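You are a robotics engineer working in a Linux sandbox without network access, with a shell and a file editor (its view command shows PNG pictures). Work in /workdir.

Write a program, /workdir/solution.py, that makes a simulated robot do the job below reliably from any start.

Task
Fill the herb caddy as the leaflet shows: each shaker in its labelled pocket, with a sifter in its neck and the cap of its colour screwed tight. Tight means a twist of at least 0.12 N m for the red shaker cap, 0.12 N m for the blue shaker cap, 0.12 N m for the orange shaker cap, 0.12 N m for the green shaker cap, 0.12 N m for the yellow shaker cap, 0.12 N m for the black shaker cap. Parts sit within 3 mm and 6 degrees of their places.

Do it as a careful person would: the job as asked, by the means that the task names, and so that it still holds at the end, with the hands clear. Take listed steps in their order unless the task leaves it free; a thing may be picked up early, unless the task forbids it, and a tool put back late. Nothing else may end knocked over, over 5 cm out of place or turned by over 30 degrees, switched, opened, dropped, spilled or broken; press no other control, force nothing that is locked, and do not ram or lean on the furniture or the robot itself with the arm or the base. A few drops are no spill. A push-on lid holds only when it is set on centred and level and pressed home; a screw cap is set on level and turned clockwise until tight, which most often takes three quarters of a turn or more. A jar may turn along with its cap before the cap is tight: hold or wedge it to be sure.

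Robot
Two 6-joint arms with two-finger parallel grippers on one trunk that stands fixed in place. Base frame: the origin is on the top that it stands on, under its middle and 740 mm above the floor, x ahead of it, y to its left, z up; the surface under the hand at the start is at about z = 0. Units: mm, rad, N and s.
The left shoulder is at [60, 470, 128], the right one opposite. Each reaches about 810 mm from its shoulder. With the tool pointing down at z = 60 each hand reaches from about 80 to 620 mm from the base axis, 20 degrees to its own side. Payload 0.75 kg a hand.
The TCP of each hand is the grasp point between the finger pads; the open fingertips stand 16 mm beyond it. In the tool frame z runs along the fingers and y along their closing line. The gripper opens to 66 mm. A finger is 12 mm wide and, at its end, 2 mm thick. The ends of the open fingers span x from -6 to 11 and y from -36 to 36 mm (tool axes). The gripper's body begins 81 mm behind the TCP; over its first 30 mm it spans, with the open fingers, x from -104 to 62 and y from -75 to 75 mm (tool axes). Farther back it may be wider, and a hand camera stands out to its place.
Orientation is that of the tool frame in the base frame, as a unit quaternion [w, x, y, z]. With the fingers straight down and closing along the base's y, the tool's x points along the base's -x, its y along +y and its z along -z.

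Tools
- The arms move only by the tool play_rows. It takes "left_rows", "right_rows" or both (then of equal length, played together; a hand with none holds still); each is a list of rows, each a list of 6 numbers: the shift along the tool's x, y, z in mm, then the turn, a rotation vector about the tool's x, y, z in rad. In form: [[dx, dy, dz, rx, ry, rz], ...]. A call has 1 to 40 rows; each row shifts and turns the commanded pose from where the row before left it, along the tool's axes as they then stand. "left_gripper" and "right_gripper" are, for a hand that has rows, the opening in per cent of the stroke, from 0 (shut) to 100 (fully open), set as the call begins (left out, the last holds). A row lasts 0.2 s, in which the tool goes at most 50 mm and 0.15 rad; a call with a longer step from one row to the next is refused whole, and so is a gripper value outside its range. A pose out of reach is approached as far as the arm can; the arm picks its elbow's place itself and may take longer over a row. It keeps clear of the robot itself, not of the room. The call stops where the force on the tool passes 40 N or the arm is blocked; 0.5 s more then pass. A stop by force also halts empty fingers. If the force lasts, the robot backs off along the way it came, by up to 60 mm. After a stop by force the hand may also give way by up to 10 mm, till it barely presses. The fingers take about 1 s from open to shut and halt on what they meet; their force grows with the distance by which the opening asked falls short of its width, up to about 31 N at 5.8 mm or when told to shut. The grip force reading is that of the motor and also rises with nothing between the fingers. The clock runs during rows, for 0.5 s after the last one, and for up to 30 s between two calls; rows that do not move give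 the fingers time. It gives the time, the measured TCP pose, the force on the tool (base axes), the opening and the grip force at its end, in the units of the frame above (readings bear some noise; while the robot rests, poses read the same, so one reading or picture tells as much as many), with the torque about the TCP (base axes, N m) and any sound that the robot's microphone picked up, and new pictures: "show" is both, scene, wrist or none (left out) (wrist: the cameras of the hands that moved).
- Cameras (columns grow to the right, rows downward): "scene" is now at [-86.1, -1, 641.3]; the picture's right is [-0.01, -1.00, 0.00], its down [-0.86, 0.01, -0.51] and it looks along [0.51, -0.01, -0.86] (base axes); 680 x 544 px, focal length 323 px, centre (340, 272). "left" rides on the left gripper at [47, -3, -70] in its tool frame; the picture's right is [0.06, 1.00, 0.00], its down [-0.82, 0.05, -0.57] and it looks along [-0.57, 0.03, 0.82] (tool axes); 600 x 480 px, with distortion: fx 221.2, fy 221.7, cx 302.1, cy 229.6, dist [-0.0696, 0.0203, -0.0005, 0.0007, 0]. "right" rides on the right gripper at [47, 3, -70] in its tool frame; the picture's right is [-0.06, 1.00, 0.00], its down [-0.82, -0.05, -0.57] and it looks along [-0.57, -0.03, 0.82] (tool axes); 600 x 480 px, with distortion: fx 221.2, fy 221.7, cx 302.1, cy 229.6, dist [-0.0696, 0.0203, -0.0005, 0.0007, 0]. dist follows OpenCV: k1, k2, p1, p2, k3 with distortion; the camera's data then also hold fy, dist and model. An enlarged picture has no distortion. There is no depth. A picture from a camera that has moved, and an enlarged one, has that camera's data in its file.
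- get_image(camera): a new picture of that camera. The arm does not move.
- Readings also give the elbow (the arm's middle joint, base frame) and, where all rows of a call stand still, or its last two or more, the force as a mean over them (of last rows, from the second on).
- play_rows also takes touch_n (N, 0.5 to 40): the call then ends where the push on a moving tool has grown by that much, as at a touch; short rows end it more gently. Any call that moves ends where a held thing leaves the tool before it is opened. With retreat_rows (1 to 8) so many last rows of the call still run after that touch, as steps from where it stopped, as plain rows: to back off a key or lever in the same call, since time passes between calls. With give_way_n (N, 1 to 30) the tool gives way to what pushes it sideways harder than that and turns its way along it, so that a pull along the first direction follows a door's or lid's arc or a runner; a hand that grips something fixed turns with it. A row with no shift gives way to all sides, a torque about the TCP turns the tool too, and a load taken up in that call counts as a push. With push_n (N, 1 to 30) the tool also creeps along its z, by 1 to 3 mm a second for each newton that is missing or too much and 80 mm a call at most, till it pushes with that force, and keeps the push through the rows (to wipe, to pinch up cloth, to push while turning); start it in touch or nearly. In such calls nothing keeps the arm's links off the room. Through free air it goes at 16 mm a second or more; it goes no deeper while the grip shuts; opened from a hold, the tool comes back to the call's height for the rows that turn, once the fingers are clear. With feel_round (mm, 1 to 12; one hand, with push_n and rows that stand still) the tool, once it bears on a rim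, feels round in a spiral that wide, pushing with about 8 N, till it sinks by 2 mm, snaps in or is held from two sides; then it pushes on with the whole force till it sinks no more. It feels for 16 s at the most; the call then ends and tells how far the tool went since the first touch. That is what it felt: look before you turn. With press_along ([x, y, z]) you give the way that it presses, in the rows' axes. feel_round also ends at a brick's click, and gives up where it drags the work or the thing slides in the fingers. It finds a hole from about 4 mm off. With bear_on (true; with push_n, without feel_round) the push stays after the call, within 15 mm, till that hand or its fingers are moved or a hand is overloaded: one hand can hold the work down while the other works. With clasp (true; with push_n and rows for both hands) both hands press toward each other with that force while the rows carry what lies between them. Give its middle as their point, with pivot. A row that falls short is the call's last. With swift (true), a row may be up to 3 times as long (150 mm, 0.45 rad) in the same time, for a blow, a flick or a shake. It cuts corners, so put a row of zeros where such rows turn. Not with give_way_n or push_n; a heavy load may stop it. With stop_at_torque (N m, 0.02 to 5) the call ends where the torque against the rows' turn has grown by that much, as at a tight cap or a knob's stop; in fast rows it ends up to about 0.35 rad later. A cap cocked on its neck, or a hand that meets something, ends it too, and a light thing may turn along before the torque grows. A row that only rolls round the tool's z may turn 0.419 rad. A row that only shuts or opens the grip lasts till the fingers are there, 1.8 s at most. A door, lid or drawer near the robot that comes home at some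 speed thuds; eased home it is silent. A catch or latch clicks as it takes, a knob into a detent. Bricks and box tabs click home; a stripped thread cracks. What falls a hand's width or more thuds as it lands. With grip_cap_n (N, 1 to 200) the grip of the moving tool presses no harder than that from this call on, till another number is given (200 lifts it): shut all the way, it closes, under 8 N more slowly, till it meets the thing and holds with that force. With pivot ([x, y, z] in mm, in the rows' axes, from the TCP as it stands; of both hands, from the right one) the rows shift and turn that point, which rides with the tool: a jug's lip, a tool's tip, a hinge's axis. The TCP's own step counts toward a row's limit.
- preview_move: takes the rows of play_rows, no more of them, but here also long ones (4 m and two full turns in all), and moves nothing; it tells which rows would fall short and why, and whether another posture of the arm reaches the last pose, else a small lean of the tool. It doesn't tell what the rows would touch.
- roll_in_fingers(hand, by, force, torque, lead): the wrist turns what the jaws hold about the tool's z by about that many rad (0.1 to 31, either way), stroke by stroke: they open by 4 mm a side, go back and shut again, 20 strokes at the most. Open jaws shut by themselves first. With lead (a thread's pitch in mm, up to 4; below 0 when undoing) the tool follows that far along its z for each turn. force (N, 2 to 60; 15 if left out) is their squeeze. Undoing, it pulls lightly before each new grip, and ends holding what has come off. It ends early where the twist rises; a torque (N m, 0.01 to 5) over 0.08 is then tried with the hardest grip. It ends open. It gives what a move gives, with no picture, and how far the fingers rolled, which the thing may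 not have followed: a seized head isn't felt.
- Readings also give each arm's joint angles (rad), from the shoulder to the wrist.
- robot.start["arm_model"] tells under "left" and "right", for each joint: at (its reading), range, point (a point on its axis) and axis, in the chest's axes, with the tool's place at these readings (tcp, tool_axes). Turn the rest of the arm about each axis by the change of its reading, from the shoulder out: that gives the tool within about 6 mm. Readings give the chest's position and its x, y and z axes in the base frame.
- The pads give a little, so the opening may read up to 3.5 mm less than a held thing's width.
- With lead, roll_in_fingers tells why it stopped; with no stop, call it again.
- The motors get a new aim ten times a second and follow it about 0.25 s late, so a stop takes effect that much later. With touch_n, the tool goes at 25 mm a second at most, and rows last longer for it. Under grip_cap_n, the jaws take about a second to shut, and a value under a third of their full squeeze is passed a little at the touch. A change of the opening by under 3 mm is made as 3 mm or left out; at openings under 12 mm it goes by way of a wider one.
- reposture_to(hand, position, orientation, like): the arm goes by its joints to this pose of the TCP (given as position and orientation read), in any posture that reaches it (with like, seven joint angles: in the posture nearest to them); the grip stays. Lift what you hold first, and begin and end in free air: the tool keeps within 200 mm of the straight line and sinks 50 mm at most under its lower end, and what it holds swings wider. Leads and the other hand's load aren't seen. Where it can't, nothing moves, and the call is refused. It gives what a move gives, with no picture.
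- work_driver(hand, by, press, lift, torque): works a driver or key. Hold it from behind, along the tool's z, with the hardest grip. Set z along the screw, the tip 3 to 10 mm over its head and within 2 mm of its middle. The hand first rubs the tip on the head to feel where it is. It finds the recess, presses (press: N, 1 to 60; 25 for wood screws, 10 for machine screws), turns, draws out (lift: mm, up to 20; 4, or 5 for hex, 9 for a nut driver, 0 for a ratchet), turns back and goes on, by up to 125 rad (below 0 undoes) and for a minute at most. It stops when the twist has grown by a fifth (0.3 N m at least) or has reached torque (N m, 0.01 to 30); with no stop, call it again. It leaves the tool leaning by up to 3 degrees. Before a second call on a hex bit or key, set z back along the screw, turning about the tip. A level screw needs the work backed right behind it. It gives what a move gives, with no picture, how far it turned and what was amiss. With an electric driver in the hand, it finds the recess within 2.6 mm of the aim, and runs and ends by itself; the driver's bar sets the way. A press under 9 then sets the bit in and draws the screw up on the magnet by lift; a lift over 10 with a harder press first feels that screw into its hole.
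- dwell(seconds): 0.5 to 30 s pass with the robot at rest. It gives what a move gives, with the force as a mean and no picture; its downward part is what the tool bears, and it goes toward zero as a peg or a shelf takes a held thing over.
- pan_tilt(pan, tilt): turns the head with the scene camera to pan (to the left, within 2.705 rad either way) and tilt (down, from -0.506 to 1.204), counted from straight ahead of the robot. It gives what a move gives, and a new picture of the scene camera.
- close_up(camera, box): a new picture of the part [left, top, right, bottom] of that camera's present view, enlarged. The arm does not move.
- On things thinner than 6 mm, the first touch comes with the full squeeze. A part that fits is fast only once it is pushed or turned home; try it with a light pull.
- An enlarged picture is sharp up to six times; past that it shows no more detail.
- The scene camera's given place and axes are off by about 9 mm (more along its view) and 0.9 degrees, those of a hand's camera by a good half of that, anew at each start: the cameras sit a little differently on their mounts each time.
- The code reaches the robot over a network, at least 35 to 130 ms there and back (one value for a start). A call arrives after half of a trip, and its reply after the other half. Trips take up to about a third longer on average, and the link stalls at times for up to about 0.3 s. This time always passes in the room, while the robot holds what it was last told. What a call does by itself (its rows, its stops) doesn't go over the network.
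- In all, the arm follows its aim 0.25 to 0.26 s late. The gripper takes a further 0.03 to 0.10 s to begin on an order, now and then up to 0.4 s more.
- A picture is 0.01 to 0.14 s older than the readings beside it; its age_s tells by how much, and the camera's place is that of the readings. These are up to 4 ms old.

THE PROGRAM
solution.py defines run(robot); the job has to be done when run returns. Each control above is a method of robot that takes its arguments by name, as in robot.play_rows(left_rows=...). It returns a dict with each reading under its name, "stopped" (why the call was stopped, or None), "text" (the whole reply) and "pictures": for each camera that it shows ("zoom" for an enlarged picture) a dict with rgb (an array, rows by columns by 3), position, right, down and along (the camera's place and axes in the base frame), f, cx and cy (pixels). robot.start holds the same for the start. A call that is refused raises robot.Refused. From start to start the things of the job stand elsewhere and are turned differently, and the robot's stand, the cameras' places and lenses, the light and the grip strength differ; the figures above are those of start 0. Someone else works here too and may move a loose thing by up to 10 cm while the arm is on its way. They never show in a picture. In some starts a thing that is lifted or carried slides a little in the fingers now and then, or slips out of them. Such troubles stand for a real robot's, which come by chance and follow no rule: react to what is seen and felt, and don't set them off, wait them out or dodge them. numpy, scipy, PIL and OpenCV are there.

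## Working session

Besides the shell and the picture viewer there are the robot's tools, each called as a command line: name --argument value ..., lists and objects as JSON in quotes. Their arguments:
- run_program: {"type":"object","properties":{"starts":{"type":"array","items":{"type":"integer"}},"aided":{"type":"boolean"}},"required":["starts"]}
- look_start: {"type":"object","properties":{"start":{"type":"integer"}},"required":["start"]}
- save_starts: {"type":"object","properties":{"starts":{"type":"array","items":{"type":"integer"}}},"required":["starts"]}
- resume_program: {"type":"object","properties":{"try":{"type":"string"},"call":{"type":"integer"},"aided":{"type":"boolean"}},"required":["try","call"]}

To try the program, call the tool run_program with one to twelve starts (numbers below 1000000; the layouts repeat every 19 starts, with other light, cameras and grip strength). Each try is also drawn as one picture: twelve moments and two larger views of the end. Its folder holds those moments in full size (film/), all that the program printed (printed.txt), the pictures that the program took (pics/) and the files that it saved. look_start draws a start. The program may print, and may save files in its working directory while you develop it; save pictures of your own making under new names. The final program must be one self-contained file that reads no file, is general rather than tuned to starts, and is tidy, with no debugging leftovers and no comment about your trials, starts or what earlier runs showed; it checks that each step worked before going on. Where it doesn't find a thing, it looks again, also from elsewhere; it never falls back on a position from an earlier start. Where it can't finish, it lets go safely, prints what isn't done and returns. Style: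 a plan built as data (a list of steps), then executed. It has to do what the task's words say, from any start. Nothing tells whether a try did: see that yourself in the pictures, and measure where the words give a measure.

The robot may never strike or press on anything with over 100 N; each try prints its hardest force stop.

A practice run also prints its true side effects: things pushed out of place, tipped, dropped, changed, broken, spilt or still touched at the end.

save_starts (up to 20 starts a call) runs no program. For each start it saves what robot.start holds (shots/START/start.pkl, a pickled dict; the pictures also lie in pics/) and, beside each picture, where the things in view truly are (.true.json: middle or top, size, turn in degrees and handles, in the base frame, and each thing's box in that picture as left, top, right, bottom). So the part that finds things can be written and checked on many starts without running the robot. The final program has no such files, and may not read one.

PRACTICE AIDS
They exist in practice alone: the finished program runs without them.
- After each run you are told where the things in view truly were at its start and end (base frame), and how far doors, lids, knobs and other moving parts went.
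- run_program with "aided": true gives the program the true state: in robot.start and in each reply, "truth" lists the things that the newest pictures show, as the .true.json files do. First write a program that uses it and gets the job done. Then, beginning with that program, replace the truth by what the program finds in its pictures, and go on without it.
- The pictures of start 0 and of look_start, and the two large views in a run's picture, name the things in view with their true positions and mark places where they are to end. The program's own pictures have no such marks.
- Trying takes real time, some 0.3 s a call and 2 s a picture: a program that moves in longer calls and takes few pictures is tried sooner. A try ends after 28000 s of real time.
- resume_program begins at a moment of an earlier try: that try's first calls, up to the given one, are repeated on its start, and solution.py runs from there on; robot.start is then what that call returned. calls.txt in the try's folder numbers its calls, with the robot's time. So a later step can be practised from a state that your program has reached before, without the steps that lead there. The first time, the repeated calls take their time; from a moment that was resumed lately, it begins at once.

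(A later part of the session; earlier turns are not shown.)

run_program --starts '[712,713,714,715,716,717,718,719,720,721,722,723]'

```text
start 712: the program ran to its end; ended at 1408 s after 970 calls; force stops 0; side effects: none; picture: runs/093_start712/film.png
truly, at the start (base frame, mm): bamboo herb caddy middle [323.0, -7.0, 17.0], turned 180.0 degrees; garlic shaker middle [405.0, 384.0, 41.0], turned -95.0 degrees; white sifter middle [259.0, 385.0, 11.0], turned -90.0 degrees; oregano shaker middle [405.0, 312.0, 41.0], turned -86.0 degrees; white sifter middle [259.0, 313.0, 11.0], turned -90.0 degrees; salt shaker middle [405.0, 240.0, 41.0], turned -82.0 degrees; white sifter middle [259.0, 241.0, 11.0], turned -90.0 degrees; chilli shaker middle [394.0, -178.0, 41.0], turned -95.0 degrees; white sifter middle [248.0, -178.0, 11.0], turned -90.0 degrees; pepper shaker middle [394.0, -250.0, 41.0], turned -86.0 degrees; white sifter middle [255.0, -313.0, 11.0], turned -167.0 degrees; seasoning shaker middle [394.0, -322.0, 41.0], turned -82.0 degrees; white sifter middle [97.0, -298.0, 7.0], turned 28.0 degrees; red shaker cap middle [332.0, 385.0, 15.0], turned -90.0 degrees; blue shaker cap middle [332.0, 313.0, 15.0], turned -90.0 degrees; orange shaker cap middle [332.0, 241.0, 15.0], turned -90.0 degrees
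truly, at the end (base frame, mm): bamboo herb caddy middle [315.0, 2.0, 17.0], turned 179.0 degrees; garlic shaker middle [391.0, 31.0, 49.0], turned -2.0 degrees; oregano shaker middle [390.0, -50.0, 49.0], turned -92.0 degrees; salt shaker middle [239.0, 36.0, 49.0], turned 88.0 degrees; chilli shaker middle [313.0, -49.0, 49.0], turned 179.0 degrees; pepper shaker middle [315.0, 34.0, 49.0], turned 88.0 degrees; seasoning shaker middle [237.0, -47.0, 49.0], turned -1.0 degrees; red shaker cap middle [313.0, -49.0, 86.0], turned 142.0 degrees; blue shaker cap middle [239.0, 36.0, 86.0], turned -135.0 degrees; orange shaker cap middle [237.0, -47.0, 86.0], turned -139.0 degrees; green shaker cap middle [390.0, -50.0, 86.0], turned -99.0 degrees; yellow shaker cap middle [391.0, 31.0, 86.0], turned -58.0 degrees; black shaker cap middle [315.0, 34.0, 86.0], turned -77.0 degrees; first steel tray middle [331.0, 313.0, 6.0], turned -90.0 degrees; letter r block middle [294.0, 555.0, 13.0], turned -176.0 degrees; second steel tray middle [320.0, -250.0, 6.0], turned -90.0 degrees
put a sifter in the green shaker: the part has slipped from the fingers
The caddy is filled.

start 713: the program ran to its end; ended at 1534 s after 1015 calls; force stops 0; side effects: none; picture: runs/093_start713/film.png
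truly, at the start (base frame, mm): bamboo herb caddy middle [298.0, 36.0, 17.0], turned -7.0 degrees; garlic shaker middle [395.0, 361.0, 41.0], turned -96.0 degrees; white sifter middle [249.0, 363.0, 11.0], turned -91.0 degrees; oregano shaker middle [393.0, 289.0, 41.0], turned -87.0 degrees; white sifter middle [247.0, 291.0, 11.0], turned -91.0 degrees; salt shaker middle [392.0, 217.0, 41.0], turned -83.0 degrees; white sifter middle [246.0, 219.0, 11.0], turned -91.0 degrees; chilli shaker middle [400.0, -167.0, 41.0], turned -94.0 degrees; white sifter middle [254.0, -170.0, 11.0], turned -89.0 degrees; pepper shaker middle [402.0, -239.0, 41.0], turned -85.0 degrees; white sifter middle [118.0, -243.0, 7.0], turned 15.0 degrees; seasoning shaker middle [403.0, -311.0, 41.0], turned -81.0 degrees; white sifter middle [170.0, -346.0, 7.0], turned 83.0 degrees; red shaker cap middle [322.0, 362.0, 15.0], turned -91.0 degrees; blue shaker cap middle [320.0, 290.0, 15.0], turned -91.0 degrees; orange shaker cap middle [319.0, 218.0, 15.0], turned -91.0 degrees
truly, at the end (base frame, mm): bamboo herb caddy middle [291.0, 27.0, 17.0], turned -6.0 degrees; garlic shaker middle [212.0, 4.0, 49.0], turned 84.0 degrees; oregano shaker middle [220.0, 84.0, 49.0], turned 174.0 degrees; salt shaker middle [363.0, -12.0, 49.0], turned 84.0 degrees; chilli shaker middle [296.0, 77.0, 49.0], turned -6.0 degrees; white sifter middle [364.0, -13.0, 87.0], turned 151.0 degrees; pepper shaker middle [287.0, -5.0, 49.0], turned -97.0 degrees; white sifter middle [288.0, -4.0, 87.0], turned -151.0 degrees; seasoning shaker middle [371.0, 69.0, 49.0], turned -7.0 degrees; white sifter middle [212.0, 3.0, 87.0], turned -118.0 degrees; red shaker cap middle [296.0, 77.0, 86.0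], turned -96.0 degrees; blue shaker cap middle [363.0, -12.0, 86.0], turned -127.0 degrees; orange shaker cap middle [371.0, 69.0, 86.0], turned -119.0 degrees; green shaker cap middle [220.0, 84.0, 86.0], turned -45.0 degrees; yellow shaker cap middle [212.0, 4.0, 86.0], turned -56.0 degrees; black shaker cap middle [287.0, -5.0, 86.0], turned -85.0 degrees
stand the black shaker in its pocket: the part is not where it was
The caddy is filled.

start 714: the program ran to its end; ended at 1452 s after 1010 calls; force stops 0; side effects: none; picture: runs/093_start714/film.png
truly, at the start (base frame, mm): bamboo herb caddy middle [348.0, 35.0, 17.0], turned -78.0 degrees; garlic shaker middle [398.0, 382.0, 41.0], turned -98.0 degrees; white sifter middle [252.0, 390.0, 11.0], turned -93.0 degrees; oregano shaker middle [394.0, 310.0, 41.0], turned -89.0 degrees; white sifter middle [249.0, 318.0, 11.0], turned -93.0 degrees; salt shaker middle [390.0, 238.0, 41.0], turned -85.0 degrees; white sifter middle [245.0, 246.0, 11.0], turned -93.0 degrees; chilli shaker middle [394.0, -178.0, 41.0], turned -95.0 degrees; white sifter middle [248.0, -178.0, 11.0], turned -90.0 degrees; pepper shaker middle [394.0, -250.0, 41.0], turned -86.0 degrees; white sifter middle [109.0, -254.0, 7.0], turned 106.0 degrees; seasoning shaker middle [394.0, -322.0, 41.0], turned -82.0 degrees; white sifter middle [213.0, -328.0, 11.0], turned -175.0 degrees; red shaker cap middle [325.0, 386.0, 15.0], turned -93.0 degrees; blue shaker cap middle [321.0, 314.0, 15.0], turned -93.0 degrees; orange shaker cap middle [318.0, 242.0, 15.0], turned -93.0 degrees
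truly, at the end (base frame, mm): bamboo herb caddy middle [334.0, 24.0, 17.0], turned -78.0 degrees; garlic shaker middle [287.0, 92.0, 49.0], turned -168.0 degrees; oregano shaker middle [367.0, 108.0, 49.0], turned 102.0 degrees; salt shaker middle [319.0, -57.0, 49.0], turned -78.0 degrees; chilli shaker middle [383.0, 34.0, 49.0], turned -78.0 degrees; pepper shaker middle [303.0, 18.0, 49.0], turned -78.0 degrees; seasoning shaker middle [399.0, -41.0, 49.0], turned 102.0 degrees; red shaker cap middle [383.0, 34.0, 86.0], turned -95.0 degrees; blue shaker cap middle [319.0, -57.0, 86.0], turned -166.0 degrees; orange shaker cap middle [399.0, -41.0, 86.0], turned -174.0 degrees; green shaker cap middle [367.0, 108.0, 86.0], turned -85.0 degrees; yellow shaker cap middle [287.0, 92.0, 86.0], turned -64.0 degrees; black shaker cap middle [303.0, 18.0, 86.0], turned -85.0 degrees; first steel tray middle [321.0, 314.0, 6.0], turned -93.0 degrees; letter r block middle [294.0, 555.0, 13.0], turned -176.0 degrees; second steel tray middle [320.0, -250.0, 6.0], turned -90.0 degrees
The caddy is filled.

start 715: the program ran to its end; ended at 1452 s after 1030 calls; force stops 0; side effects: none; picture: runs/093_start715/film.png
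truly, at the start (base frame, mm): bamboo herb caddy middle [335.0, -14.0, 17.0], turned 28.0 degrees; garlic shaker middle [444.0, 342.0, 41.0], turned -95.0 degrees; white sifter middle [298.0, 342.0, 11.0], turned -90.0 degrees; oregano shaker middle [444.0, 270.0, 41.0], turned -86.0 degrees; white sifter middle [298.0, 270.0, 11.0], turned -90.0 degrees; salt shaker middle [444.0, 198.0, 41.0], turned -82.0 degrees; white sifter middle [298.0, 198.0, 11.0], turned -90.0 degrees; chilli shaker middle [449.0, -229.0, 41.0], turned -96.0 degrees; white sifter middle [303.0, -226.0, 11.0], turned -91.0 degrees; pepper shaker middle [447.0, -301.0, 41.0], turned -87.0 degrees; white sifter middle [273.0, -276.0, 11.0], turned 179.0 degrees; seasoning shaker middle [446.0, -373.0, 41.0], turned -83.0 degrees; white sifter middle [164.0, -288.0, 7.0], turned 176.0 degrees; red shaker cap middle [371.0, 342.0, 15.0], turned -90.0 degrees; blue shaker cap middle [371.0, 270.0, 15.0], turned -90.0 degrees; orange shaker cap middle [371.0, 198.0, 15.0], turned -90.0 degrees
truly, at the end (base frame, mm): bamboo herb caddy middle [304.0, -38.0, 17.0], turned 29.0 degrees; garlic shaker middle [253.0, -102.0, 49.0], turned 27.0 degrees; white sifter middle [252.0, -102.0, 87.0], turned -3.0 degrees; oregano shaker middle [214.0, -31.0, 49.0], turned -151.0 degrees; white sifter middle [320.0, -66.0, 87.0], turned 88.0 degrees; salt shaker middle [387.0, -30.0, 49.0], turned -152.0 degrees; chilli shaker middle [280.0, 6.0, 49.0], turned -152.0 degrees; pepper shaker middle [320.0, -67.0, 49.0], turned -152.0 degrees; white sifter middle [214.0, -30.0, 87.0], turned -33.0 degrees; seasoning shaker middle [347.0, 41.0, 49.0], turned 28.0 degrees; white sifter middle [386.0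, -30.0, 87.0], turned 147.0 degrees; red shaker cap middle [280.0, 6.0, 86.0], turned -143.0 degrees; blue shaker cap middle [387.0, -30.0, 86.0], turned 156.0 degrees; orange shaker cap middle [347.0, 41.0, 86.0], turned -130.0 degrees; green shaker cap middle [214.0, -31.0, 86.0], turned -71.0 degrees; yellow shaker cap middle [253.0, -102.0, 86.0], turned -84.0 degrees
The caddy is filled.

start 716: the program ran to its end; ended at 1523 s after 1084 calls; force stops 0; side effects: none; picture: runs/093_start716/film.png
truly, at the start (base frame, mm): bamboo herb caddy middle [355.0, 20.0, 17.0], turned -95.0 degrees; garlic shaker middle [395.0, 395.0, 41.0], turned -97.0 degrees; white sifter middle [249.0, 401.0, 11.0], turned -92.0 degrees; oregano shaker middle [392.0, 324.0, 41.0], turned -88.0 degrees; white sifter middle [246.0, 329.0, 11.0], turned -92.0 degrees; salt shaker middle [389.0, 252.0, 41.0], turned -84.0 degrees; white sifter middle [243.0, 257.0, 11.0], turned -92.0 degrees; chilli shaker middle [394.0, -178.0, 41.0], turned -95.0 degrees; white sifter middle [248.0, -178.0, 11.0], turned -90.0 degrees; pepper shaker middle [394.0, -250.0, 41.0], turned -86.0 degrees; white sifter middle [219.0, -333.0, 11.0], turned 59.0 degrees; seasoning shaker middle [394.0, -322.0, 41.0], turned -82.0 degrees; white sifter middle [139.0, -258.0, 7.0], turned -145.0 degrees; red shaker cap middle [322.0, 398.0, 15.0], turned -92.0 degrees; blue shaker cap middle [319.0, 326.0, 15.0], turned -92.0 degrees; orange shaker cap middle [316.0, 254.0, 15.0], turned -92.0 degrees
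truly, at the end (base frame, mm): bamboo herb caddy middle [347.0, 31.0, 17.0], turned -96.0 degrees; garlic shaker middle [322.0, 109.0, 49.0], turned 84.0 degrees; oregano shaker middle [403.0, 102.0, 49.0], turned 85.0 degrees; salt shaker middle [308.0, -41.0, 49.0], turned -6.0 degrees; chilli shaker middle [397.0, 26.0, 49.0], turned -95.0 degrees; pepper shaker middle [315.0, 35.0, 49.0], turned -96.0 degrees; seasoning shaker middle [390.0, -49.0, 49.0], turned 174.0 degrees; red shaker cap middle [397.0, 26.0, 86.0], turned -102.0 degrees; blue shaker cap middle [308.0, -41.0, 86.0], turned -177.0 degrees; orange shaker cap middle [390.0, -49.0, 86.0], turned 134.0 degrees; green shaker cap middle [403.0, 102.0, 86.0], turned -50.0 degrees; yellow shaker cap middle [322.0, 109.0, 86.0], turned -63.0 degrees; black shaker cap middle [315.0, 35.0, 86.0], turned -54.0 degrees; first steel tray middle [318.0, 326.0, 6.0], turned -92.0 degrees; letter r block middle [294.0, 555.0, 13.0], turned -176.0 degrees; second steel tray middle [320.0, -250.0, 6.0], turned -90.0 degrees
The caddy is filled.

start 717: the program ran to its end; ended at 1455 s after 986 calls; force stops 0; side effects: none; picture: runs/093_start717/film.png
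truly, at the start (base frame, mm): bamboo herb caddy middle [292.0, 27.0, 17.0], turned -66.0 degrees; garlic shaker middle [394.0, 392.0, 41.0], turned -95.0 degrees; white sifter middle [248.0, 392.0, 11.0], turned -90.0 degrees; oregano shaker middle [394.0, 320.0, 41.0], turned -86.0 degrees; white sifter middle [248.0, 320.0, 11.0], turned -90.0 degrees; salt shaker middle [394.0, 248.0, 41.0], turned -82.0 degrees; white sifter middle [248.0, 248.0, 11.0], turned -90.0 degrees; chilli shaker middle [394.0, -178.0, 41.0], turned -95.0 degrees; white sifter middle [248.0, -178.0, 11.0], turned -90.0 degrees; pepper shaker middle [394.0, -250.0, 41.0], turned -86.0 degrees; white sifter middle [170.0, -339.0, 7.0], turned 5.0 degrees; seasoning shaker middle [394.0, -322.0, 41.0], turned -82.0 degrees; white sifter middle [256.0, -342.0, 11.0], turned 165.0 degrees; red shaker cap middle [321.0, 392.0, 15.0], turned -90.0 degrees; blue shaker cap middle [321.0, 320.0, 15.0], turned -90.0 degrees; orange shaker cap middle [321.0, 248.0, 15.0], turned -90.0 degrees
truly, at the end (base frame, mm): bamboo herb caddy middle [292.0, 27.0, 17.0], turned -66.0 degrees; garlic shaker middle [233.0, 83.0, 49.0], turned -156.0 degrees; oregano shaker middle [307.0, 117.0, 49.0], turned -66.0 degrees; salt shaker middle [294.0, -55.0, 49.0], turned 24.0 degrees; chilli shaker middle [338.0, 48.0, 49.0], turned -66.0 degrees; pepper shaker middle [264.0, 14.0, 49.0], turned 24.0 degrees; seasoning shaker middle [369.0, -22.0, 49.0], turned -156.0 degrees; red shaker cap middle [338.0, 48.0, 86.0], turned -178.0 degrees; blue shaker cap middle [294.0, -55.0, 86.0], turned -155.0 degrees; orange shaker cap middle [369.0, -22.0, 86.0], turned 91.0 degrees; green shaker cap middle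 [307.0, 117.0, 86.0], turned 86.0 degrees; yellow shaker cap middle [233.0, 83.0, 86.0], turned 20.0 degrees; black shaker cap middle [264.0, 14.0, 86.0], turned -86.0 degrees; first steel tray middle [320.0, 320.0, 6.0], turned -90.0 degrees; letter r block middle [294.0, 555.0, 13.0], turned -176.0 degrees; second steel tray middle [320.0, -250.0, 6.0], turned -90.0 degrees
The caddy is filled.

start 718: the program ran to its end; ended at 1430 s after 1001 calls; force stops 0; side effects: none; picture: runs/093_start718/film.png
truly, at the start (base frame, mm): bamboo herb caddy middle [375.0, 2.0, 17.0], turned -90.0 degrees; garlic shaker middle [429.0, 354.0, 41.0], turned -91.0 degrees; white sifter middle [283.0, 344.0, 11.0], turned -86.0 degrees; oregano shaker middle [433.0, 282.0, 41.0], turned -82.0 degrees; white sifter middle [288.0, 272.0, 11.0], turned -86.0 degrees; salt shaker middle [438.0, 210.0, 41.0], turned -78.0 degrees; white sifter middle [292.0, 201.0, 11.0], turned -86.0 degrees; chilli shaker middle [455.0, -230.0, 41.0], turned -94.0 degrees; white sifter middle [309.0, -232.0, 11.0], turned -89.0 degrees; pepper shaker middle [455.0, -302.0, 41.0], turned -85.0 degrees; white sifter middle [157.0, -315.0, 7.0], turned 150.0 degrees; seasoning shaker middle [456.0, -374.0, 41.0], turned -81.0 degrees; white sifter middle [285.0, -403.0, 11.0], turned -117.0 degrees; red shaker cap middle [356.0, 349.0, 15.0], turned -86.0 degrees; blue shaker cap middle [360.0, 277.0, 15.0], turned -86.0 degrees; orange shaker cap middle [365.0, 205.0, 15.0], turned -86.0 degrees
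truly, at the end (base frame, mm): bamboo herb caddy middle [351.0, -28.0, 17.0], turned -91.0 degrees; garlic shaker middle [320.0, 49.0, 49.0], turned 89.0 degrees; oregano shaker middle [402.0, 48.0, 49.0], turned 88.0 degrees; salt shaker middle [318.0, -103.0, 49.0], turned 89.0 degrees; chilli shaker middle [402.0, -29.0, 49.0], turned -92.0 degrees; pepper shaker middle [319.0, -28.0, 49.0], turned -91.0 degrees; seasoning shaker middle [400.0, -104.0, 49.0], turned 90.0 degrees; red shaker cap middle [402.0, -29.0, 86.0], turned 160.0 degrees; blue shaker cap middle [318.0, -103.0, 86.0], turned 174.0 degrees; orange shaker cap middle [400.0, -104.0, 86.0], turned -173.0 degrees; green shaker cap middle [402.0, 48.0, 86.0], turned -27.0 degrees; yellow shaker cap middle [320.0, 49.0, 86.0], turned 11.0 degrees; black shaker cap middle [319.0, -28.0, 86.0], turned -36.0 degrees; letter r block middle [344.0, 505.0, 13.0], turned -176.0 degrees; letter p block middle [282.0, 533.0, 13.0], turned -98.0 degrees; second steel tray middle [381.0, -306.0, 6.0], turned -89.0 degrees
The caddy is filled.

start 719: the program ran to its end; ended at 1598 s after 1047 calls; force stops 0; side effects: none; picture: runs/093_start719/film.png
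truly, at the start (base frame, mm): bamboo herb caddy middle [385.0, 29.0, 17.0], turned -101.0 degrees; garlic shaker middle [452.0, 396.0, 41.0], turned -98.0 degrees; white sifter middle [306.0, 403.0, 11.0], turned -93.0 degrees; oregano shaker middle [448.0, 324.0, 41.0], turned -89.0 degrees; white sifter middle [302.0, 331.0, 11.0], turned -93.0 degrees; salt shaker middle [445.0, 252.0, 41.0], turned -85.0 degrees; white sifter middle [299.0, 259.0, 11.0], turned -93.0 degrees; chilli shaker middle [453.0, -169.0, 41.0], turned -95.0 degrees; white sifter middle [307.0, -169.0, 11.0], turned -90.0 degrees; pepper shaker middle [453.0, -241.0, 41.0], turned -86.0 degrees; white sifter middle [199.0, -240.0, 7.0], turned -3.0 degrees; seasoning shaker middle [453.0, -313.0, 41.0], turned -82.0 degrees; white sifter middle [93.0, -243.0, 7.0], turned 10.0 degrees; red shaker cap middle [379.0, 400.0, 15.0], turned -93.0 degrees; blue shaker cap middle [375.0, 328.0, 15.0], turned -93.0 degrees; orange shaker cap middle [372.0, 256.0, 15.0], turned -93.0 degrees
truly, at the end (base frame, mm): bamboo herb caddy middle [360.0, 56.0, 17.0], turned -101.0 degrees; garlic shaker middle [342.0, 137.0, 49.0], turned 80.0 degrees; oregano shaker middle [423.0, 121.0, 49.0], turned 80.0 degrees; salt shaker middle [315.0, -13.0, 49.0], turned -100.0 degrees; chilli shaker middle [410.0, 46.0, 49.0], turned -101.0 degrees; pepper shaker middle [329.0, 62.0, 49.0], turned 169.0 degrees; seasoning shaker middle [395.0, -27.0, 49.0], turned 80.0 degrees; red shaker cap middle [410.0, 46.0, 86.0], turned -157.0 degrees; blue shaker cap middle [315.0, -13.0, 86.0], turned 172.0 degrees; orange shaker cap middle [395.0, -27.0, 86.0], turned 98.0 degrees; green shaker cap middle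 [423.0, 121.0, 86.0], turned 170.0 degrees; yellow shaker cap middle [342.0, 137.0, 86.0], turned -58.0 degrees; black shaker cap middle [329.0, 62.0, 86.0], turned -62.0 degrees; first steel tray middle [374.0, 328.0, 6.0], turned -93.0 degrees; letter r block middle [344.0, 555.0, 13.0], turned -176.0 degrees; letter p block middle [282.0, 583.0, 13.0], turned -98.0 degrees
put a sifter in the blue shaker: the part has gone from under the hand
The caddy is filled.

start 720: the program ran to its end; ended at 1501 s after 976 calls; force stops 0; side effects: none; picture: runs/093_start720/film.png
truly, at the start (base frame, mm): bamboo herb caddy middle [373.0, -39.0, 17.0], turned -88.0 degrees; garlic shaker middle [424.0, 329.0, 41.0], turned -89.0 degrees; white sifter middle [279.0, 315.0, 11.0], turned -84.0 degrees; oregano shaker middle [431.0, 258.0, 41.0], turned -80.0 degrees; white sifter middle [286.0, 243.0, 11.0], turned -84.0 degrees; salt shaker middle [438.0, 186.0, 41.0], turned -76.0 degrees; white sifter middle [293.0, 172.0, 11.0], turned -84.0 degrees; chilli shaker middle [444.0, -228.0, 41.0], turned -95.0 degrees; white sifter middle [298.0, -228.0, 11.0], turned -90.0 degrees; pepper shaker middle [444.0, -300.0, 41.0], turned -86.0 degrees; white sifter middle [221.0, -300.0, 7.0], turned -123.0 degrees; seasoning shaker middle [444.0, -372.0, 41.0], turned -82.0 degrees; white sifter middle [93.0, -280.0, 7.0], turned -75.0 degrees; red shaker cap middle [351.0, 322.0, 15.0], turned -84.0 degrees; blue shaker cap middle [358.0, 250.0, 15.0], turned -84.0 degrees; orange shaker cap middle [366.0, 179.0, 15.0], turned -84.0 degrees
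truly, at the end (base frame, mm): bamboo herb caddy middle [298.0, -25.0, 17.0], turned -90.0 degrees; garlic shaker middle [265.0, 52.0, 49.0], turned 90.0 degrees; oregano shaker middle [348.0, 51.0, 49.0], turned 89.0 degrees; salt shaker middle [266.0, -101.0, 49.0], turned 90.0 degrees; chilli shaker middle [348.0, -25.0, 49.0], turned -91.0 degrees; pepper shaker middle [266.0, -25.0, 49.0], turned -180.0 degrees; seasoning shaker middle [348.0, -101.0, 49.0], turned -180.0 degrees; red shaker cap middle [348.0, -25.0, 86.0], turned -148.0 degrees; blue shaker cap middle [266.0, -101.0, 86.0], turned -81.0 degrees; orange shaker cap middle [348.0, -101.0, 86.0], turned -164.0 degrees; green shaker cap middle [348.0, 51.0, 86.0], turned 4.0 degrees; yellow shaker cap middle [265.0, 52.0, 86.0], turned 48.0 degrees; black shaker cap middle [266.0, -25.0, 86.0], turned -80.0 degrees; letter r block middle [344.0, 505.0, 13.0], turned -176.0 degrees; letter p block middle [282.0, 533.0, 13.0], turned -98.0 degrees; second steel tray middle [370.0, -300.0, 6.0], turned -90.0 degrees
stand the orange shaker in its pocket: the caddy was not where it had been
The caddy is filled.

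start 721: the program ran to its end; ended at 1371 s after 978 calls; force stops 0; side effects: none; picture: runs/093_start721/film.png
truly, at the start (base frame, mm): bamboo herb caddy middle [291.0, 53.0, 17.0], turned -177.0 degrees; garlic shaker middle [400.0, 363.0, 41.0], turned -95.0 degrees; white sifter middle [254.0, 362.0, 11.0], turned -90.0 degrees; oregano shaker middle [400.0, 291.0, 41.0], turned -86.0 degrees; white sifter middle [254.0, 290.0, 11.0], turned -90.0 degrees; salt shaker middle [400.0, 219.0, 41.0], turned -82.0 degrees; white sifter middle [254.0, 218.0, 11.0], turned -90.0 degrees; chilli shaker middle [394.0, -178.0, 41.0], turned -95.0 degrees; white sifter middle [248.0, -178.0, 11.0], turned -90.0 degrees; pepper shaker middle [394.0, -250.0, 41.0], turned -86.0 degrees; white sifter middle [156.0, -257.0, 7.0], turned -126.0 degrees; seasoning shaker middle [394.0, -322.0, 41.0], turned -82.0 degrees; white sifter middle [217.0, -308.0, 11.0], turned 16.0 degrees; red shaker cap middle [327.0, 362.0, 15.0], turned -90.0 degrees; blue shaker cap middle [327.0, 290.0, 15.0], turned -90.0 degrees; orange shaker cap middle [327.0, 218.0, 15.0], turned -90.0 degrees
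truly, at the end (base frame, mm): bamboo herb caddy middle [286.0, 61.0, 17.0], turned -178.0 degrees; garlic shaker middle [360.0, 96.0, 49.0], turned 2.0 degrees; oregano shaker middle [363.0, 14.0, 49.0], turned 2.0 degrees; salt shaker middle [209.0, 91.0, 49.0], turned 92.0 degrees; chilli shaker middle [288.0, 11.0, 49.0], turned -178.0 degrees; pepper shaker middle [285.0, 93.0, 49.0], turned 2.0 degrees; seasoning shaker middle [212.0, 8.0, 49.0], turned 2.0 degrees; red shaker cap middle [288.0, 11.0, 86.0], turned -132.0 degrees; blue shaker cap middle [209.0, 91.0, 86.0], turned -157.0 degrees; orange shaker cap middle [212.0, 8.0, 86.0], turned -154.0 degrees; green shaker cap middle [363.0, 14.0, 86.0], turned -56.0 degrees; yellow shaker cap middle [360.0, 96.0, 86.0], turned -47.0 degrees; black shaker cap middle [285.0, 93.0, 86.0], turned -33.0 degrees; first steel tray middle [326.0, 290.0, 6.0], turned -90.0 degrees; letter r block middle [294.0, 555.0, 13.0], turned -176.0 degrees; second steel tray middle [320.0, -250.0, 6.0], turned -90.0 degrees
The caddy is filled.

start 722: the program ran to its end; ended at 1367 s after 910 calls; force stops 0; side effects: none; picture: runs/093_start722/film.png
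truly, at the start (base frame, mm): bamboo herb caddy middle [306.0, 25.0, 17.0], turned 20.0 degrees; garlic shaker middle [407.0, 371.0, 41.0], turned -95.0 degrees; white sifter middle [261.0, 371.0, 11.0], turned -90.0 degrees; oregano shaker middle [407.0, 299.0, 41.0], turned -86.0 degrees; white sifter middle [261.0, 299.0, 11.0], turned -90.0 degrees; salt shaker middle [407.0, 227.0, 41.0], turned -82.0 degrees; white sifter middle [261.0, 227.0, 11.0], turned -90.0 degrees; chilli shaker middle [394.0, -178.0, 41.0], turned -95.0 degrees; white sifter middle [248.0, -178.0, 11.0], turned -90.0 degrees; pepper shaker middle [394.0, -250.0, 41.0], turned -86.0 degrees; white sifter middle [172.0, -294.0, 7.0], turned 154.0 degrees; seasoning shaker middle [394.0, -322.0, 41.0], turned -82.0 degrees; white sifter middle [248.0, -322.0, 11.0], turned -90.0 degrees; red shaker cap middle [334.0, 371.0, 15.0], turned -90.0 degrees; blue shaker cap middle [334.0, 299.0, 15.0], turned -90.0 degrees; orange shaker cap middle [334.0, 227.0, 15.0], turned -90.0 degrees
truly, at the end (base frame, mm): bamboo herb caddy middle [306.0, 25.0, 17.0], turned 19.0 degrees; garlic shaker middle [245.0, -31.0, 49.0], turned 109.0 degrees; oregano shaker middle [218.0, 48.0, 49.0], turned -161.0 degrees; salt shaker middle [389.0, 20.0, 49.0], turned -71.0 degrees; chilli shaker middle [290.0, 73.0, 49.0], turned 19.0 degrees; pepper shaker middle [318.0, -5.0, 49.0], turned -71.0 degrees; white sifter middle [318.0, -5.0, 87.0], turned 104.0 degrees; seasoning shaker middle [361.0, 97.0, 49.0], turned 19.0 degrees; white sifter middle [245.0, -31.0, 87.0], turned 89.0 degrees; red shaker cap middle [290.0, 73.0, 86.0], turned -164.0 degrees; blue shaker cap middle [389.0, 20.0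, 86.0], turned -139.0 degrees; orange shaker cap middle [361.0, 97.0, 86.0], turned -132.0 degrees; green shaker cap middle [218.0, 48.0, 86.0], turned -79.0 degrees; yellow shaker cap middle [245.0, -31.0, 86.0], turned -63.0 degrees; black shaker cap middle [318.0, -5.0, 86.0], turned -88.0 degrees; first steel tray middle [333.0, 299.0, 6.0], turned -90.0 degrees
screw the red cap tight: the part has gone from under the hand
The caddy is filled.

start 723: the program ran to its end; ended at 1661 s after 1122 calls; force stops 0; side effects: none; picture: runs/093_start723/film.png
truly, at the start (base frame, mm): bamboo herb caddy middle [362.0, 15.0, 17.0], turned -90.0 degrees; garlic shaker middle [400.0, 389.0, 41.0], turned -94.0 degrees; white sifter middle [254.0, 387.0, 11.0], turned -89.0 degrees; oregano shaker middle [400.0, 317.0, 41.0], turned -85.0 degrees; white sifter middle [254.0, 315.0, 11.0], turned -89.0 degrees; salt shaker middle [401.0, 245.0, 41.0], turned -81.0 degrees; white sifter middle [255.0, 243.0, 11.0], turned -89.0 degrees; chilli shaker middle [394.0, -178.0, 41.0], turned -95.0 degrees; white sifter middle [248.0, -178.0, 11.0], turned -90.0 degrees; pepper shaker middle [394.0, -250.0, 41.0], turned -86.0 degrees; white sifter middle [263.0, -292.0, 11.0], turned -21.0 degrees; seasoning shaker middle [394.0, -322.0, 41.0], turned -82.0 degrees; white sifter middle [172.0, -279.0, 7.0], turned -27.0 degrees; red shaker cap middle [327.0, 388.0, 15.0], turned -89.0 degrees; blue shaker cap middle [327.0, 316.0, 15.0], turned -89.0 degrees; orange shaker cap middle [328.0, 244.0, 15.0], turned -89.0 degrees
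truly, at the end (base frame, mm): bamboo herb caddy middle [341.0, 31.0, 17.0], turned -90.0 degrees; garlic shaker middle [309.0, 107.0, 49.0], turned 90.0 degrees; oregano shaker middle [391.0, 108.0, 49.0], turned 90.0 degrees; salt shaker middle [309.0, -44.0, 49.0], turned 0.0 degrees; chilli shaker middle [391.0, 32.0, 49.0], turned -90.0 degrees; pepper shaker middle [310.0, 31.0, 49.0], turned -90.0 degrees; seasoning shaker middle [391.0, -44.0, 49.0], turned 90.0 degrees; red shaker cap middle [391.0, 32.0, 86.0], turned -89.0 degrees; blue shaker cap middle [309.0, -44.0, 86.0], turned 163.0 degrees; orange shaker cap middle [391.0, -44.0, 86.0], turned -128.0 degrees; green shaker cap middle [391.0, 108.0, 86.0], turned -153.0 degrees; yellow shaker cap middle [309.0, 107.0, 86.0], turned -61.0 degrees; black shaker cap middle [310.0, 31.0, 86.0], turned -109.0 degrees; first steel tray middle [326.0, 316.0, 6.0], turned -89.0 degrees; letter r block middle [294.0, 555.0, 13.0], turned -176.0 degrees; second steel tray middle [320.0, -250.0, 6.0], turned -90.0 degrees
stand the green shaker in its pocket: the part has slipped from the fingers
screw the orange cap tight: the part has gone from under the hand
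The caddy is filled.
```

```bash
cd /workdir && md5sum solution.py dev/solution_final5.py && wc -l solution.py && ls runs | tail -15 && ls runs/093_start720 && cat runs/093_start720/printed.txt && cat dev/chk.py
```

```text
553b24c0ac73f4571aac2be04fd29a1c  solution.py
553b24c0ac73f4571aac2be04fd29a1c  dev/solution_final5.py
2373 solution.py
090_start708
091_start708
092_start708
093_start712
093_start713
093_start714
093_start715
093_start716
093_start717
093_start718
093_start719
093_start720
093_start721
093_start722
093_start723
calls.txt
film
film.png
pics
printed.txt
solution.py
stand the orange shaker in its pocket: the caddy was not where it had been
The caddy is filled.
import sys,numpy as np
P=[(-76,-34),(-76,48),(76,-34),(0,48),(0,-34),(76,48)]  # garlic oregano salt chilli pepper seasoning
R=[]
for l in sys.stdin:
    v=[float(x) for x in l.replace(',',' ').split()]
    if not v: continue
    n,c,J=int(v[0]),v[1:4],np.array(v[4:]).reshape(6,3); a=np.radians(c[2]); M=np.array([[np.cos(a),-np.sin(a)],[np.sin(a),np.cos(a)]])
    d=(J[:,:2]-c[:2])@M-P; y=(J[:,2]-c[2]+45)%90-45; R.append(d)
    print(n,'off',np.hypot(*d.T).round(1),'turn',y)
R=np.array(R); print(R.mean(0).round(1),R.std(0).round(1))
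```

View /workdir/runs/093_start720/film.png

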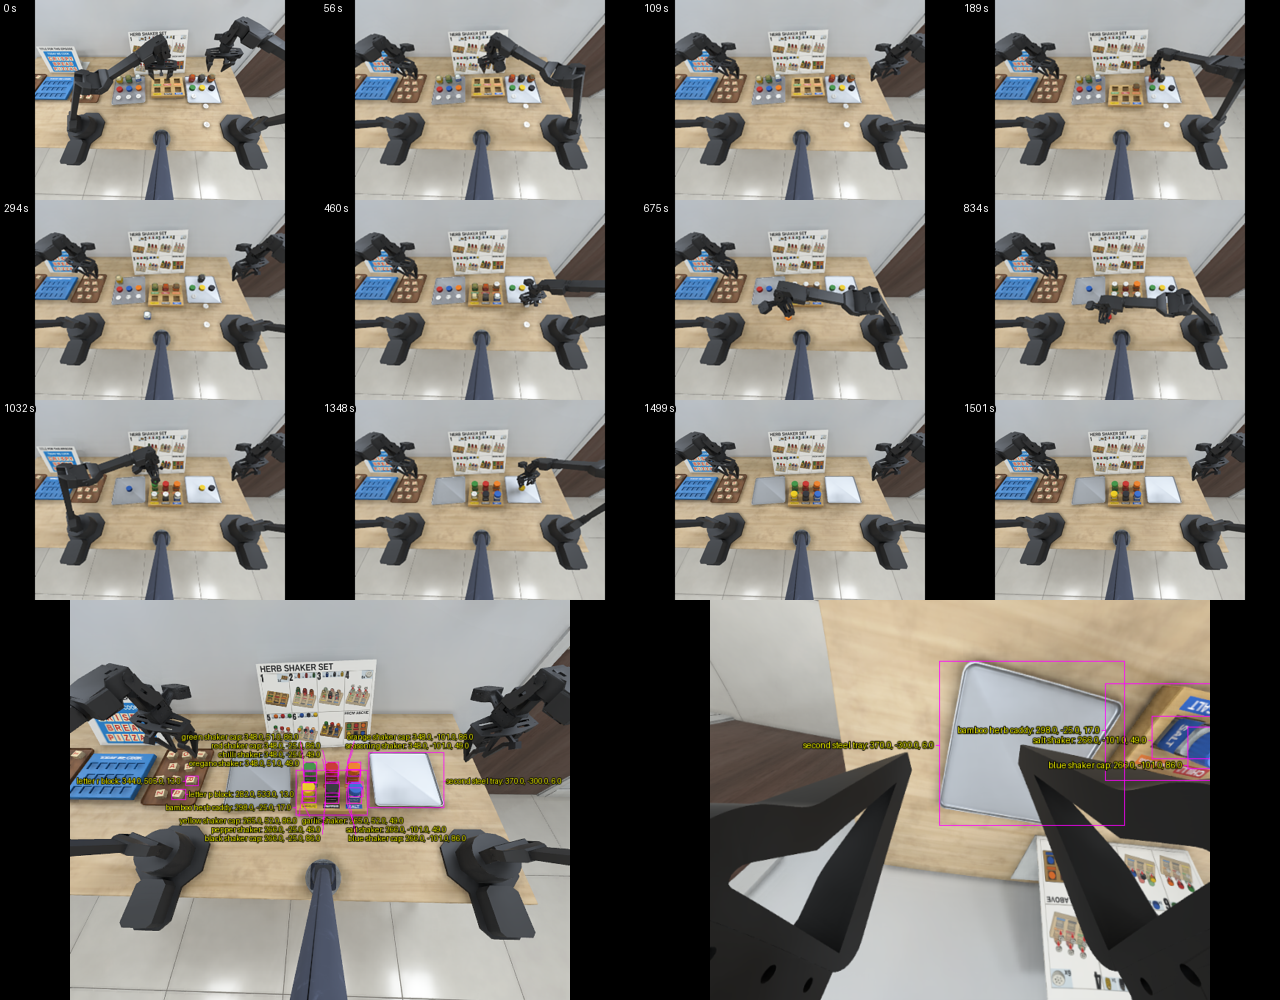

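```bash
cd /workdir && ls runs/093_start720/film runs/093_start720/pics | head -80; awk 'NR<=140' runs/093_start720/calls.txt | cut -c1-170
```

```text
runs/093_start720/film:
00_0s.png
01_56s.png
02_109s.png
03_189s.png
04_294s.png
05_460s.png
06_675s.png
07_834s.png
08_1032s.png
09_1348s.png
10_1499s.png
11_1501s.png

runs/093_start720/pics:
000_left.json
000_left.png
000_right.json
000_right.png
000_scene.json
000_scene.png
006_scene.json
006_scene.png
007_zoom.json
007_zoom.png
008_zoom.json
008_zoom.png
009_zoom.json
009_zoom.png
013_right.json
013_right.png
017_right.json
017_right.png
020_right.json
020_right.png
024_right.json
024_right.png
028_right.json
028_right.png
031_right.json
031_right.png
035_right.json
035_right.png
039_right.json
039_right.png
045_left.json
045_left.png
049_left.json
049_left.png
053_left.json
053_left.png
056_left.json
056_left.png
061_left.json
061_left.png
064_left.json
064_left.png
068_left.json
068_left.png
072_left.json
072_left.png
078_right.json
078_right.png
081_right.json
081_right.png
084_right.json
084_right.png
095_scene.json
095_scene.png
096_zoom.json
096_zoom.png
097_zoom.json
097_zoom.png
098_zoom.json
098_zoom.png
1022_left.json
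1022_left.png
1023_zoom.json
1023_zoom.png
1026_scene.json
1 0.9 s reposture_to
2 5.4 s play_rows
3 6.2 s reposture_to
4 9.1 s play_rows
5 9.2 s get_image
6 9.4 s close_up
7 9.9 s close_up
8 10.1 s close_up
9 20.3 s reposture_to
10 24.0 s play_rows
11 24.1 s get_image
12 25.3 s reposture_to
13 27.9 s play_rows
14 28.1 s get_image
15 29.2 s reposture_to
16 32.1 s play_rows
17 32.2 s get_image
18 33.4 s reposture_to
19 36.2 s play_rows
20 36.4 s get_image
21 37.6 s reposture_to
22 43.1 s play_rows
23 43.2 s get_image
24 44.4 s reposture_to
25 47.8 s play_rows
26 48.0 s get_image
27 49.2 s reposture_to
28 51.8 s play_rows
29 51.9 s get_image
30 53.1 s reposture_to
31 56.0 s play_rows
32 56.1 s get_image
33 57.4 s reposture_to
34 64.4 s play_rows
35 65.3 s reposture_to
36 69.3 s play_rows
37 69.5 s get_image
38 70.5 s reposture_to
39 73.2 s play_rows
40 73.3 s get_image
41 74.4 s reposture_to
42 77.3 s play_rows
43 77.4 s get_image
44 78.5 s reposture_to
45 81.2 s play_rows
46 81.3 s get_image
47 82.5 s reposture_to
48 87.8 s play_rows
49 87.9 s get_image
50 89.1 s reposture_to
51 92.3 s play_rows
52 92.5 s get_image
53 93.7 s reposture_to
54 96.1 s play_rows
55 96.2 s get_image
56 97.5 s reposture_to
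57 100.3 s play_rows
58 100.4 s get_image
59 101.8 s reposture_to
60 109.1 s play_rows
61 109.9 s reposture_to
62 113.6 s play_rows
63 113.7 s get_image
64 115.2 s play_rows
65 115.3 s get_image
66 116.2 s reposture_to
67 119.3 s play_rows
68 119.4 s get_image
69 120.7 s play_rows
70 121.7 s play_rows
71 122.8 s play_rows
72 123.8 s play_rows
73 124.6 s play_rows
74 125.7 s play_rows
75 126.5 s reposture_to
76 130.0 s play_rows
77 130.1 s get_image
78 130.3 s close_up
79 130.9 s close_up
80 131.1 s close_up
81 141.3 s reposture_to
82 145.1 s play_rows
83 145.2 s close_up
84 146.4 s play_rows
85 146.5 s close_up
86 147.7 s play_rows
87 149.6 s play_rows
88 151.3 s play_rows
89 152.6 s play_rows
90 153.4 s reposture_to
91 153.5 s close_up
92 156.9 s play_rows
93 160.8 s play_rows
94 163.4 s play_rows
95 163.5 s get_image
96 163.7 s close_up
97 165.3 s play_rows
98 166.3 s play_rows
99 167.3 s play_rows
100 168.4 s play_rows
101 169.4 s play_rows
102 170.7 s play_rows
103 172.3 s play_rows
104 173.5 s play_rows
105 174.6 s play_rows
106 175.6 s play_rows
107 177.2 s play_rows
108 177.4 s get_image
109 177.6 s close_up
110 178.5 s reposture_to
111 183.6 s play_rows
112 183.7 s close_up
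113 184.8 s play_rows
114 185.0 s close_up
115 186.9 s play_rows
116 188.7 s play_rows
117 189.9 s play_rows
118 190.8 s reposture_to
119 190.9 s close_up
120 193.0 s play_rows
121 194.9 s play_rows
122 196.6 s play_rows
123 196.8 s get_image
124 197.0 s close_up
125 198.5 s play_rows
126 199.6 s play_rows
127 200.9 s play_rows
128 202.3 s play_rows
129 203.6 s play_rows
130 204.6 s play_rows
131 205.7 s play_rows
132 207.3 s play_rows
133 207.4 s get_image
134 207.6 s close_up
135 208.6 s reposture_to
136 212.9 s play_rows
137 213.7 s reposture_to
138 216.8 s play_rows
139 216.9 s close_up
140 218.1 s play_rows
```

```bash
cd /workdir && grep -n "def " solution.py | sed -n 1,220p; grep -n -i "slide" solution.py
```

```text
48:def turn(vector):
52:def turn_of(rotation):
56:def pose(rotation=None, place=(0, 0, 0)):
64:def inverse(T):
68:def carried(T, points):
72:def nudge(step):
77:def nudge_of(T):
81:def shifted(T, by):
85:def raised(T, z):
90:def way_between(T, target):
95:def standing(place, yaw=0.0):
100:def pointing_down(place, yaw):
105:def yaw_of(T):
110:def tilt_of(T):
114:def slant_of(T):
119:def about(point, rotation):
124:def wrapped(angle, period=2 * np.pi):
128:def heading(angle):
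134:def bearing(vector):
138:def apart(a, b):
143:def at_height(flat, z):
148:def grid(xs, ys):
152:def ramp(value, low, high):
164:def hsv_of(rgb):
169:def likeness(kind, rgb):
177:    def near(middle, tolerance):
193:def meeting(inner, outer, within, beyond):
207:def balanced(rgb, gains=(1, 1, 1)):
215:def balance_of(rgb):
223:def camera_pose(picture):
231:    def __init__(self, picture, camera, gains):
243:    def pixels_of(self, local):
255:    def pixels(self, points):
258:    def sample(self, pixels, image=None):
265:    def share(self, kind, points):
272:    def shows(self, points):
275:    def without(self, bodies):
287:    def box_round(self, points):
301:def circle(radius, z, count=40):
306:def rounded_square(half, corner, z):
317:def facing(points, out, eye):
323:def flanks(points, out, eye, heights, inner, outer):
335:def caddy_outline(eye, colour=None):
347:def shaker_outline(eye, colour):
370:def ring(radius, z, count, seen, rise, inner, outer):
377:def rim_outline(eye, radius, top, bevel, inner, outer, count):
389:def underside_outline(eye, radius, z, count, inner, outer):
395:def mouth_outline(eye, radius, count):
400:def sifter_outline(eye, colour=None):
416:def cap_outline(eye, colour, mouth=True):
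424:def capped_outline(eye, colour):
444:def body_of(kind):
466:def trace(view, T, edge, reach):
498:def fit_outline(view, kind, colour, guess, doubt, reaches, frame=None):
514:        def misses(at):
534:def peaks(score, places, least, spacing, most):
545:def spot_caddy(view, colour, low, high, foot):
554:    def layer(kind, offset):
574:def spot_shaker(view, colour, low, high, foot):
602:def spot_sifter(view, colour, low, high, foot):
624:def spot_cap(view, colour, low, high, foot):
638:def spot_capped(view, colour, low, high, foot):
651:def find(view, kind, colour, low, high, doubt, foot=2.0, guess=None):
664:def clarity(fit):
668:def backing(fit):
672:def likelihood(fit):
677:def like(guess, rough, symmetry):
683:def find_near(view, kind, colour, guess, within, doubt):
696:def middle_of(kind, T):
700:def bottom_of(kind, T):
704:def resting(kind, rotation, place, floor):
710:def agreement(view, kind, colour, T, shifts):
722:def level_shifts(within, step):
726:def likeliest(view, kind, colour, roughs, shifts, count):
732:def tipped(kind, T, angles):
738:def find_tipped(view, kind, colour, guess, within, doubt):
753:def find_held(view, kind, colour, guess, tool, trust):
767:def right_way_round(view, T):
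771:    def colours(offsets):
776:    def herb_share(side):
783:def right_way_up(view, T):
792:def is_filled(view, kind, colour, T):
804:def find_fallen(view, kind, colour, low, high, doubt, foot=2.0, guess=None):
819:    def fits_of(roughs, shifts):
855:def fingers(opening):
862:def hand(opening):
871:def read_pose(reply, side):
879:    def __init__(self, start, side):
893:    def forward(self, joints):
903:    def backward(self, target, joints):
913:    def offsets(self, place):
917:    def true_pose(self, joints):
921:    def joints_for(self, target, near):
925:    def camera(self):
929:    def fit_errors(self, sightings, caddy):
937:        def misses(scaled):
946:    def looking_at(self, point, distance, roll, lean=(0, 0)):
956:    def radius(self, places):
959:    def stretch(self, target):
964:    def within_reach(self, target, point=(0, 0, 0)):
973:    def polar(self, T):
981:    def from_polar(self, numbers):
986:    def roll_for(self, place, yaw):
993:    def __init__(self, robot, side):
1006:    def take(self, reply):
1018:    def tool(self):
1022:    def wrist(self):
1027:    def bears(self):
1032:    def load(self):
1036:    def look(self, points=None):
1048:    def rows(self, rows, opening=None, **options):
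1055:    def mind_load(self, reply):
1070:    def grip(self, opening):
1073:    def relax(self):
1080:    def aim_for(self, joints):
1084:    def roll(self, angle, step, pitch=0.0, **options):
1092:    def let_feel(self, reply):
1098:    def regain_aim(self):
1109:    def command(self, aims, opening=None):
1131:    def follow(self, path, opening=None, free=True):
1147:    def path_through(self, targets, speed):
1163:    def move(self, *targets, speed=45.0, opening=None, free=True):
1168:    def travel(self, target, height, opening=None):
1177:    def hinged(self, joints, rise):
1181:    def over(self, target, rise):
1185:    def dip(self, depth):
1189:    def drag(self, shift):
1200:    def settle(self, target, point=(0, 0, 0), level=0.8, upright=1.5, tries=8):
1215:def surest_step(jacobian, miss):
1255:def bodies_of(things):
1259:def place_of(thing):
1263:def doubt_of(thing):
1270:def pitch_of(seat):
1275:def askew(held):
1279:def fingers_on(arm, kind):
1284:def on_table(T):
1288:def sits(thing, place):
1297:    def __init__(self, robot):
1313:    def nearer_arm(self, place):
1318:    def park(self, arm):
1323:    def use(self, arm):
1330:    def scene(self, zone=None):
1341:    def stand_back(self):
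1347:    def survey(self):
1360:    def form_of(self, kind, colour):
1364:    def missing(self):
1372:    def gather(self, sights, upright, fallen):
1377:        def fits(finder, part, doubt, known):
1397:    def is_new(self, thing, tried=()):
1404:    def can_lie(self, thing):
1414:    def note(self, thing):
1424:    def seat(self, kind, colour, yaw):
1428:    def forget(self, thing):
1431:    def sight_caddy(self, view):
1451:    def calibrate(self, side):
1469:    def towards(self, arm, view, place, things=None):
1478:    def examine(self, arm, thing):
1497:    def sight(self, arm, thing, within, doubt):
1503:    def fit_caddy(self, arm, view, guess, doubt):
1509:    def check_caddy(self, arm):
1517:    def seek_caddy(self, arm):
1528:    def check_held(self, arm, doubted=False):
1539:    def things_in_caddy(self, caddy=None):
1544:    def pocket(self, colour):
1547:    def seat_for(self, kind, colour):
1552:    def caddy_gap(self, points):
1557:    def own_posts(self):
1562:    def posts(self):
1570:    def clearance(self, points, but):
1577:    def headroom(self, arm, places):
1587:    def bare(self, points):
1591:    def open_table(self, points):
1616:def leaning(yaw, lean):
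1621:def can_pick(arm, place):
1627:def pinch_of(thing, yaw, lean=0.0):
1635:def grasp_of(arm, thing, yaw):
1646:def yaws_for(kind, T):
1653:def squared(kind, seat):
1662:def unevenness(view, thing, yaw):
1677:    def merit(self, arm, tool, opening, place):
1689:    def taking(self, arm, thing, yaw):
1700:    def best_yaw(self, arm, thing, view=None):
1701:        def merit(yaw):
1708:    def shut_on(self, arm, thing, tool):
1723:    def close_on(self, arm, thing, yaw):
1741:    def approach(self, arm, thing):
1747:    def pick(self, arm, thing):
1762:    def lift(self, arm, gripped):
1777:    def wedged(self, arm, thing, yaw):
1783:    def work_free(self, arm, thing):
1801:    def search(self):
1814:    def look_round(self, place):
1824:    def follow_hints(self):
1837:    def holding(self, arm, place, yaw, above=0.0):
1845:    def bring(self, arm, target):
1876:    def carry(self, arm, place, above, outward=None):
1878:        def merit(yaw):
1886:    def let_go(self, arm, wiping=False):
1897:    def free_places(self, arms):
1910:    def touch_down(self, arm, tool):
1921:    def set_down(self, arm, arms):
1935:    def turning_place(self, arm):
1950:    def stand_up(self, arm):
1955:        def resting_tool(lean, above=0.0):
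1999:    def __init__(self, robot):
2004:    def reach_to(self, places):
2010:    def best_slide(self, pockets):
2016:        def cost(shift):
2029:    def draw_caddy_near(self):
2062:    def fetch(self, kind, colour):
2068:        def taker(thing):
2092:    def note_shaker(self, colour, seen):
2098:    def check_shaker(self, arm, colour):
2106:    def look_at(self, arm, kind, colour):
2113:    def check_pocket(self, colour):
2132:    def insert(self, arm, colour):
2157:    def lower(self, arm, place, yaw, feel):
2161:        def height():
2164:        def below(level):
2194:    def confirm(self, arm, kind, colour):
760:    slides = grid(np.arange(-10, 11, 2), np.arange(-10, 21, 2)).reshape(-1, 2) @ tool[:3, [0, 2]].T
762:                 for rough in likeliest(view, kind, colour, swung, slides, 8)), key=backing)
1190:        """Slides what the hand grips over the table, in short steps since it may stick and then give way."""
1235:# The room that is kept beside a carried thing, and under it, since it may slide in the fingers.
1772:        slide = place_of(arm.held)[2] - place_of(gripped)[2]
1773:        if slide < 4:
1775:        return slide < 9
1989:EASY_REACH, WORKING_REACH, LONGEST_SLIDE = 549.0, 557.0, 42.0
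2010:    def best_slide(self, pockets):
2027:        return min(shifts[astray <= max(LONGEST_SLIDE, *astray[~shifts.any(1)])], key=cost)
2030:        """Slides the caddy a little, if a pocket is beyond both arms' reach, by a wall or a shaker in it."""
2037:        shift = self.best_slide(pockets)
```

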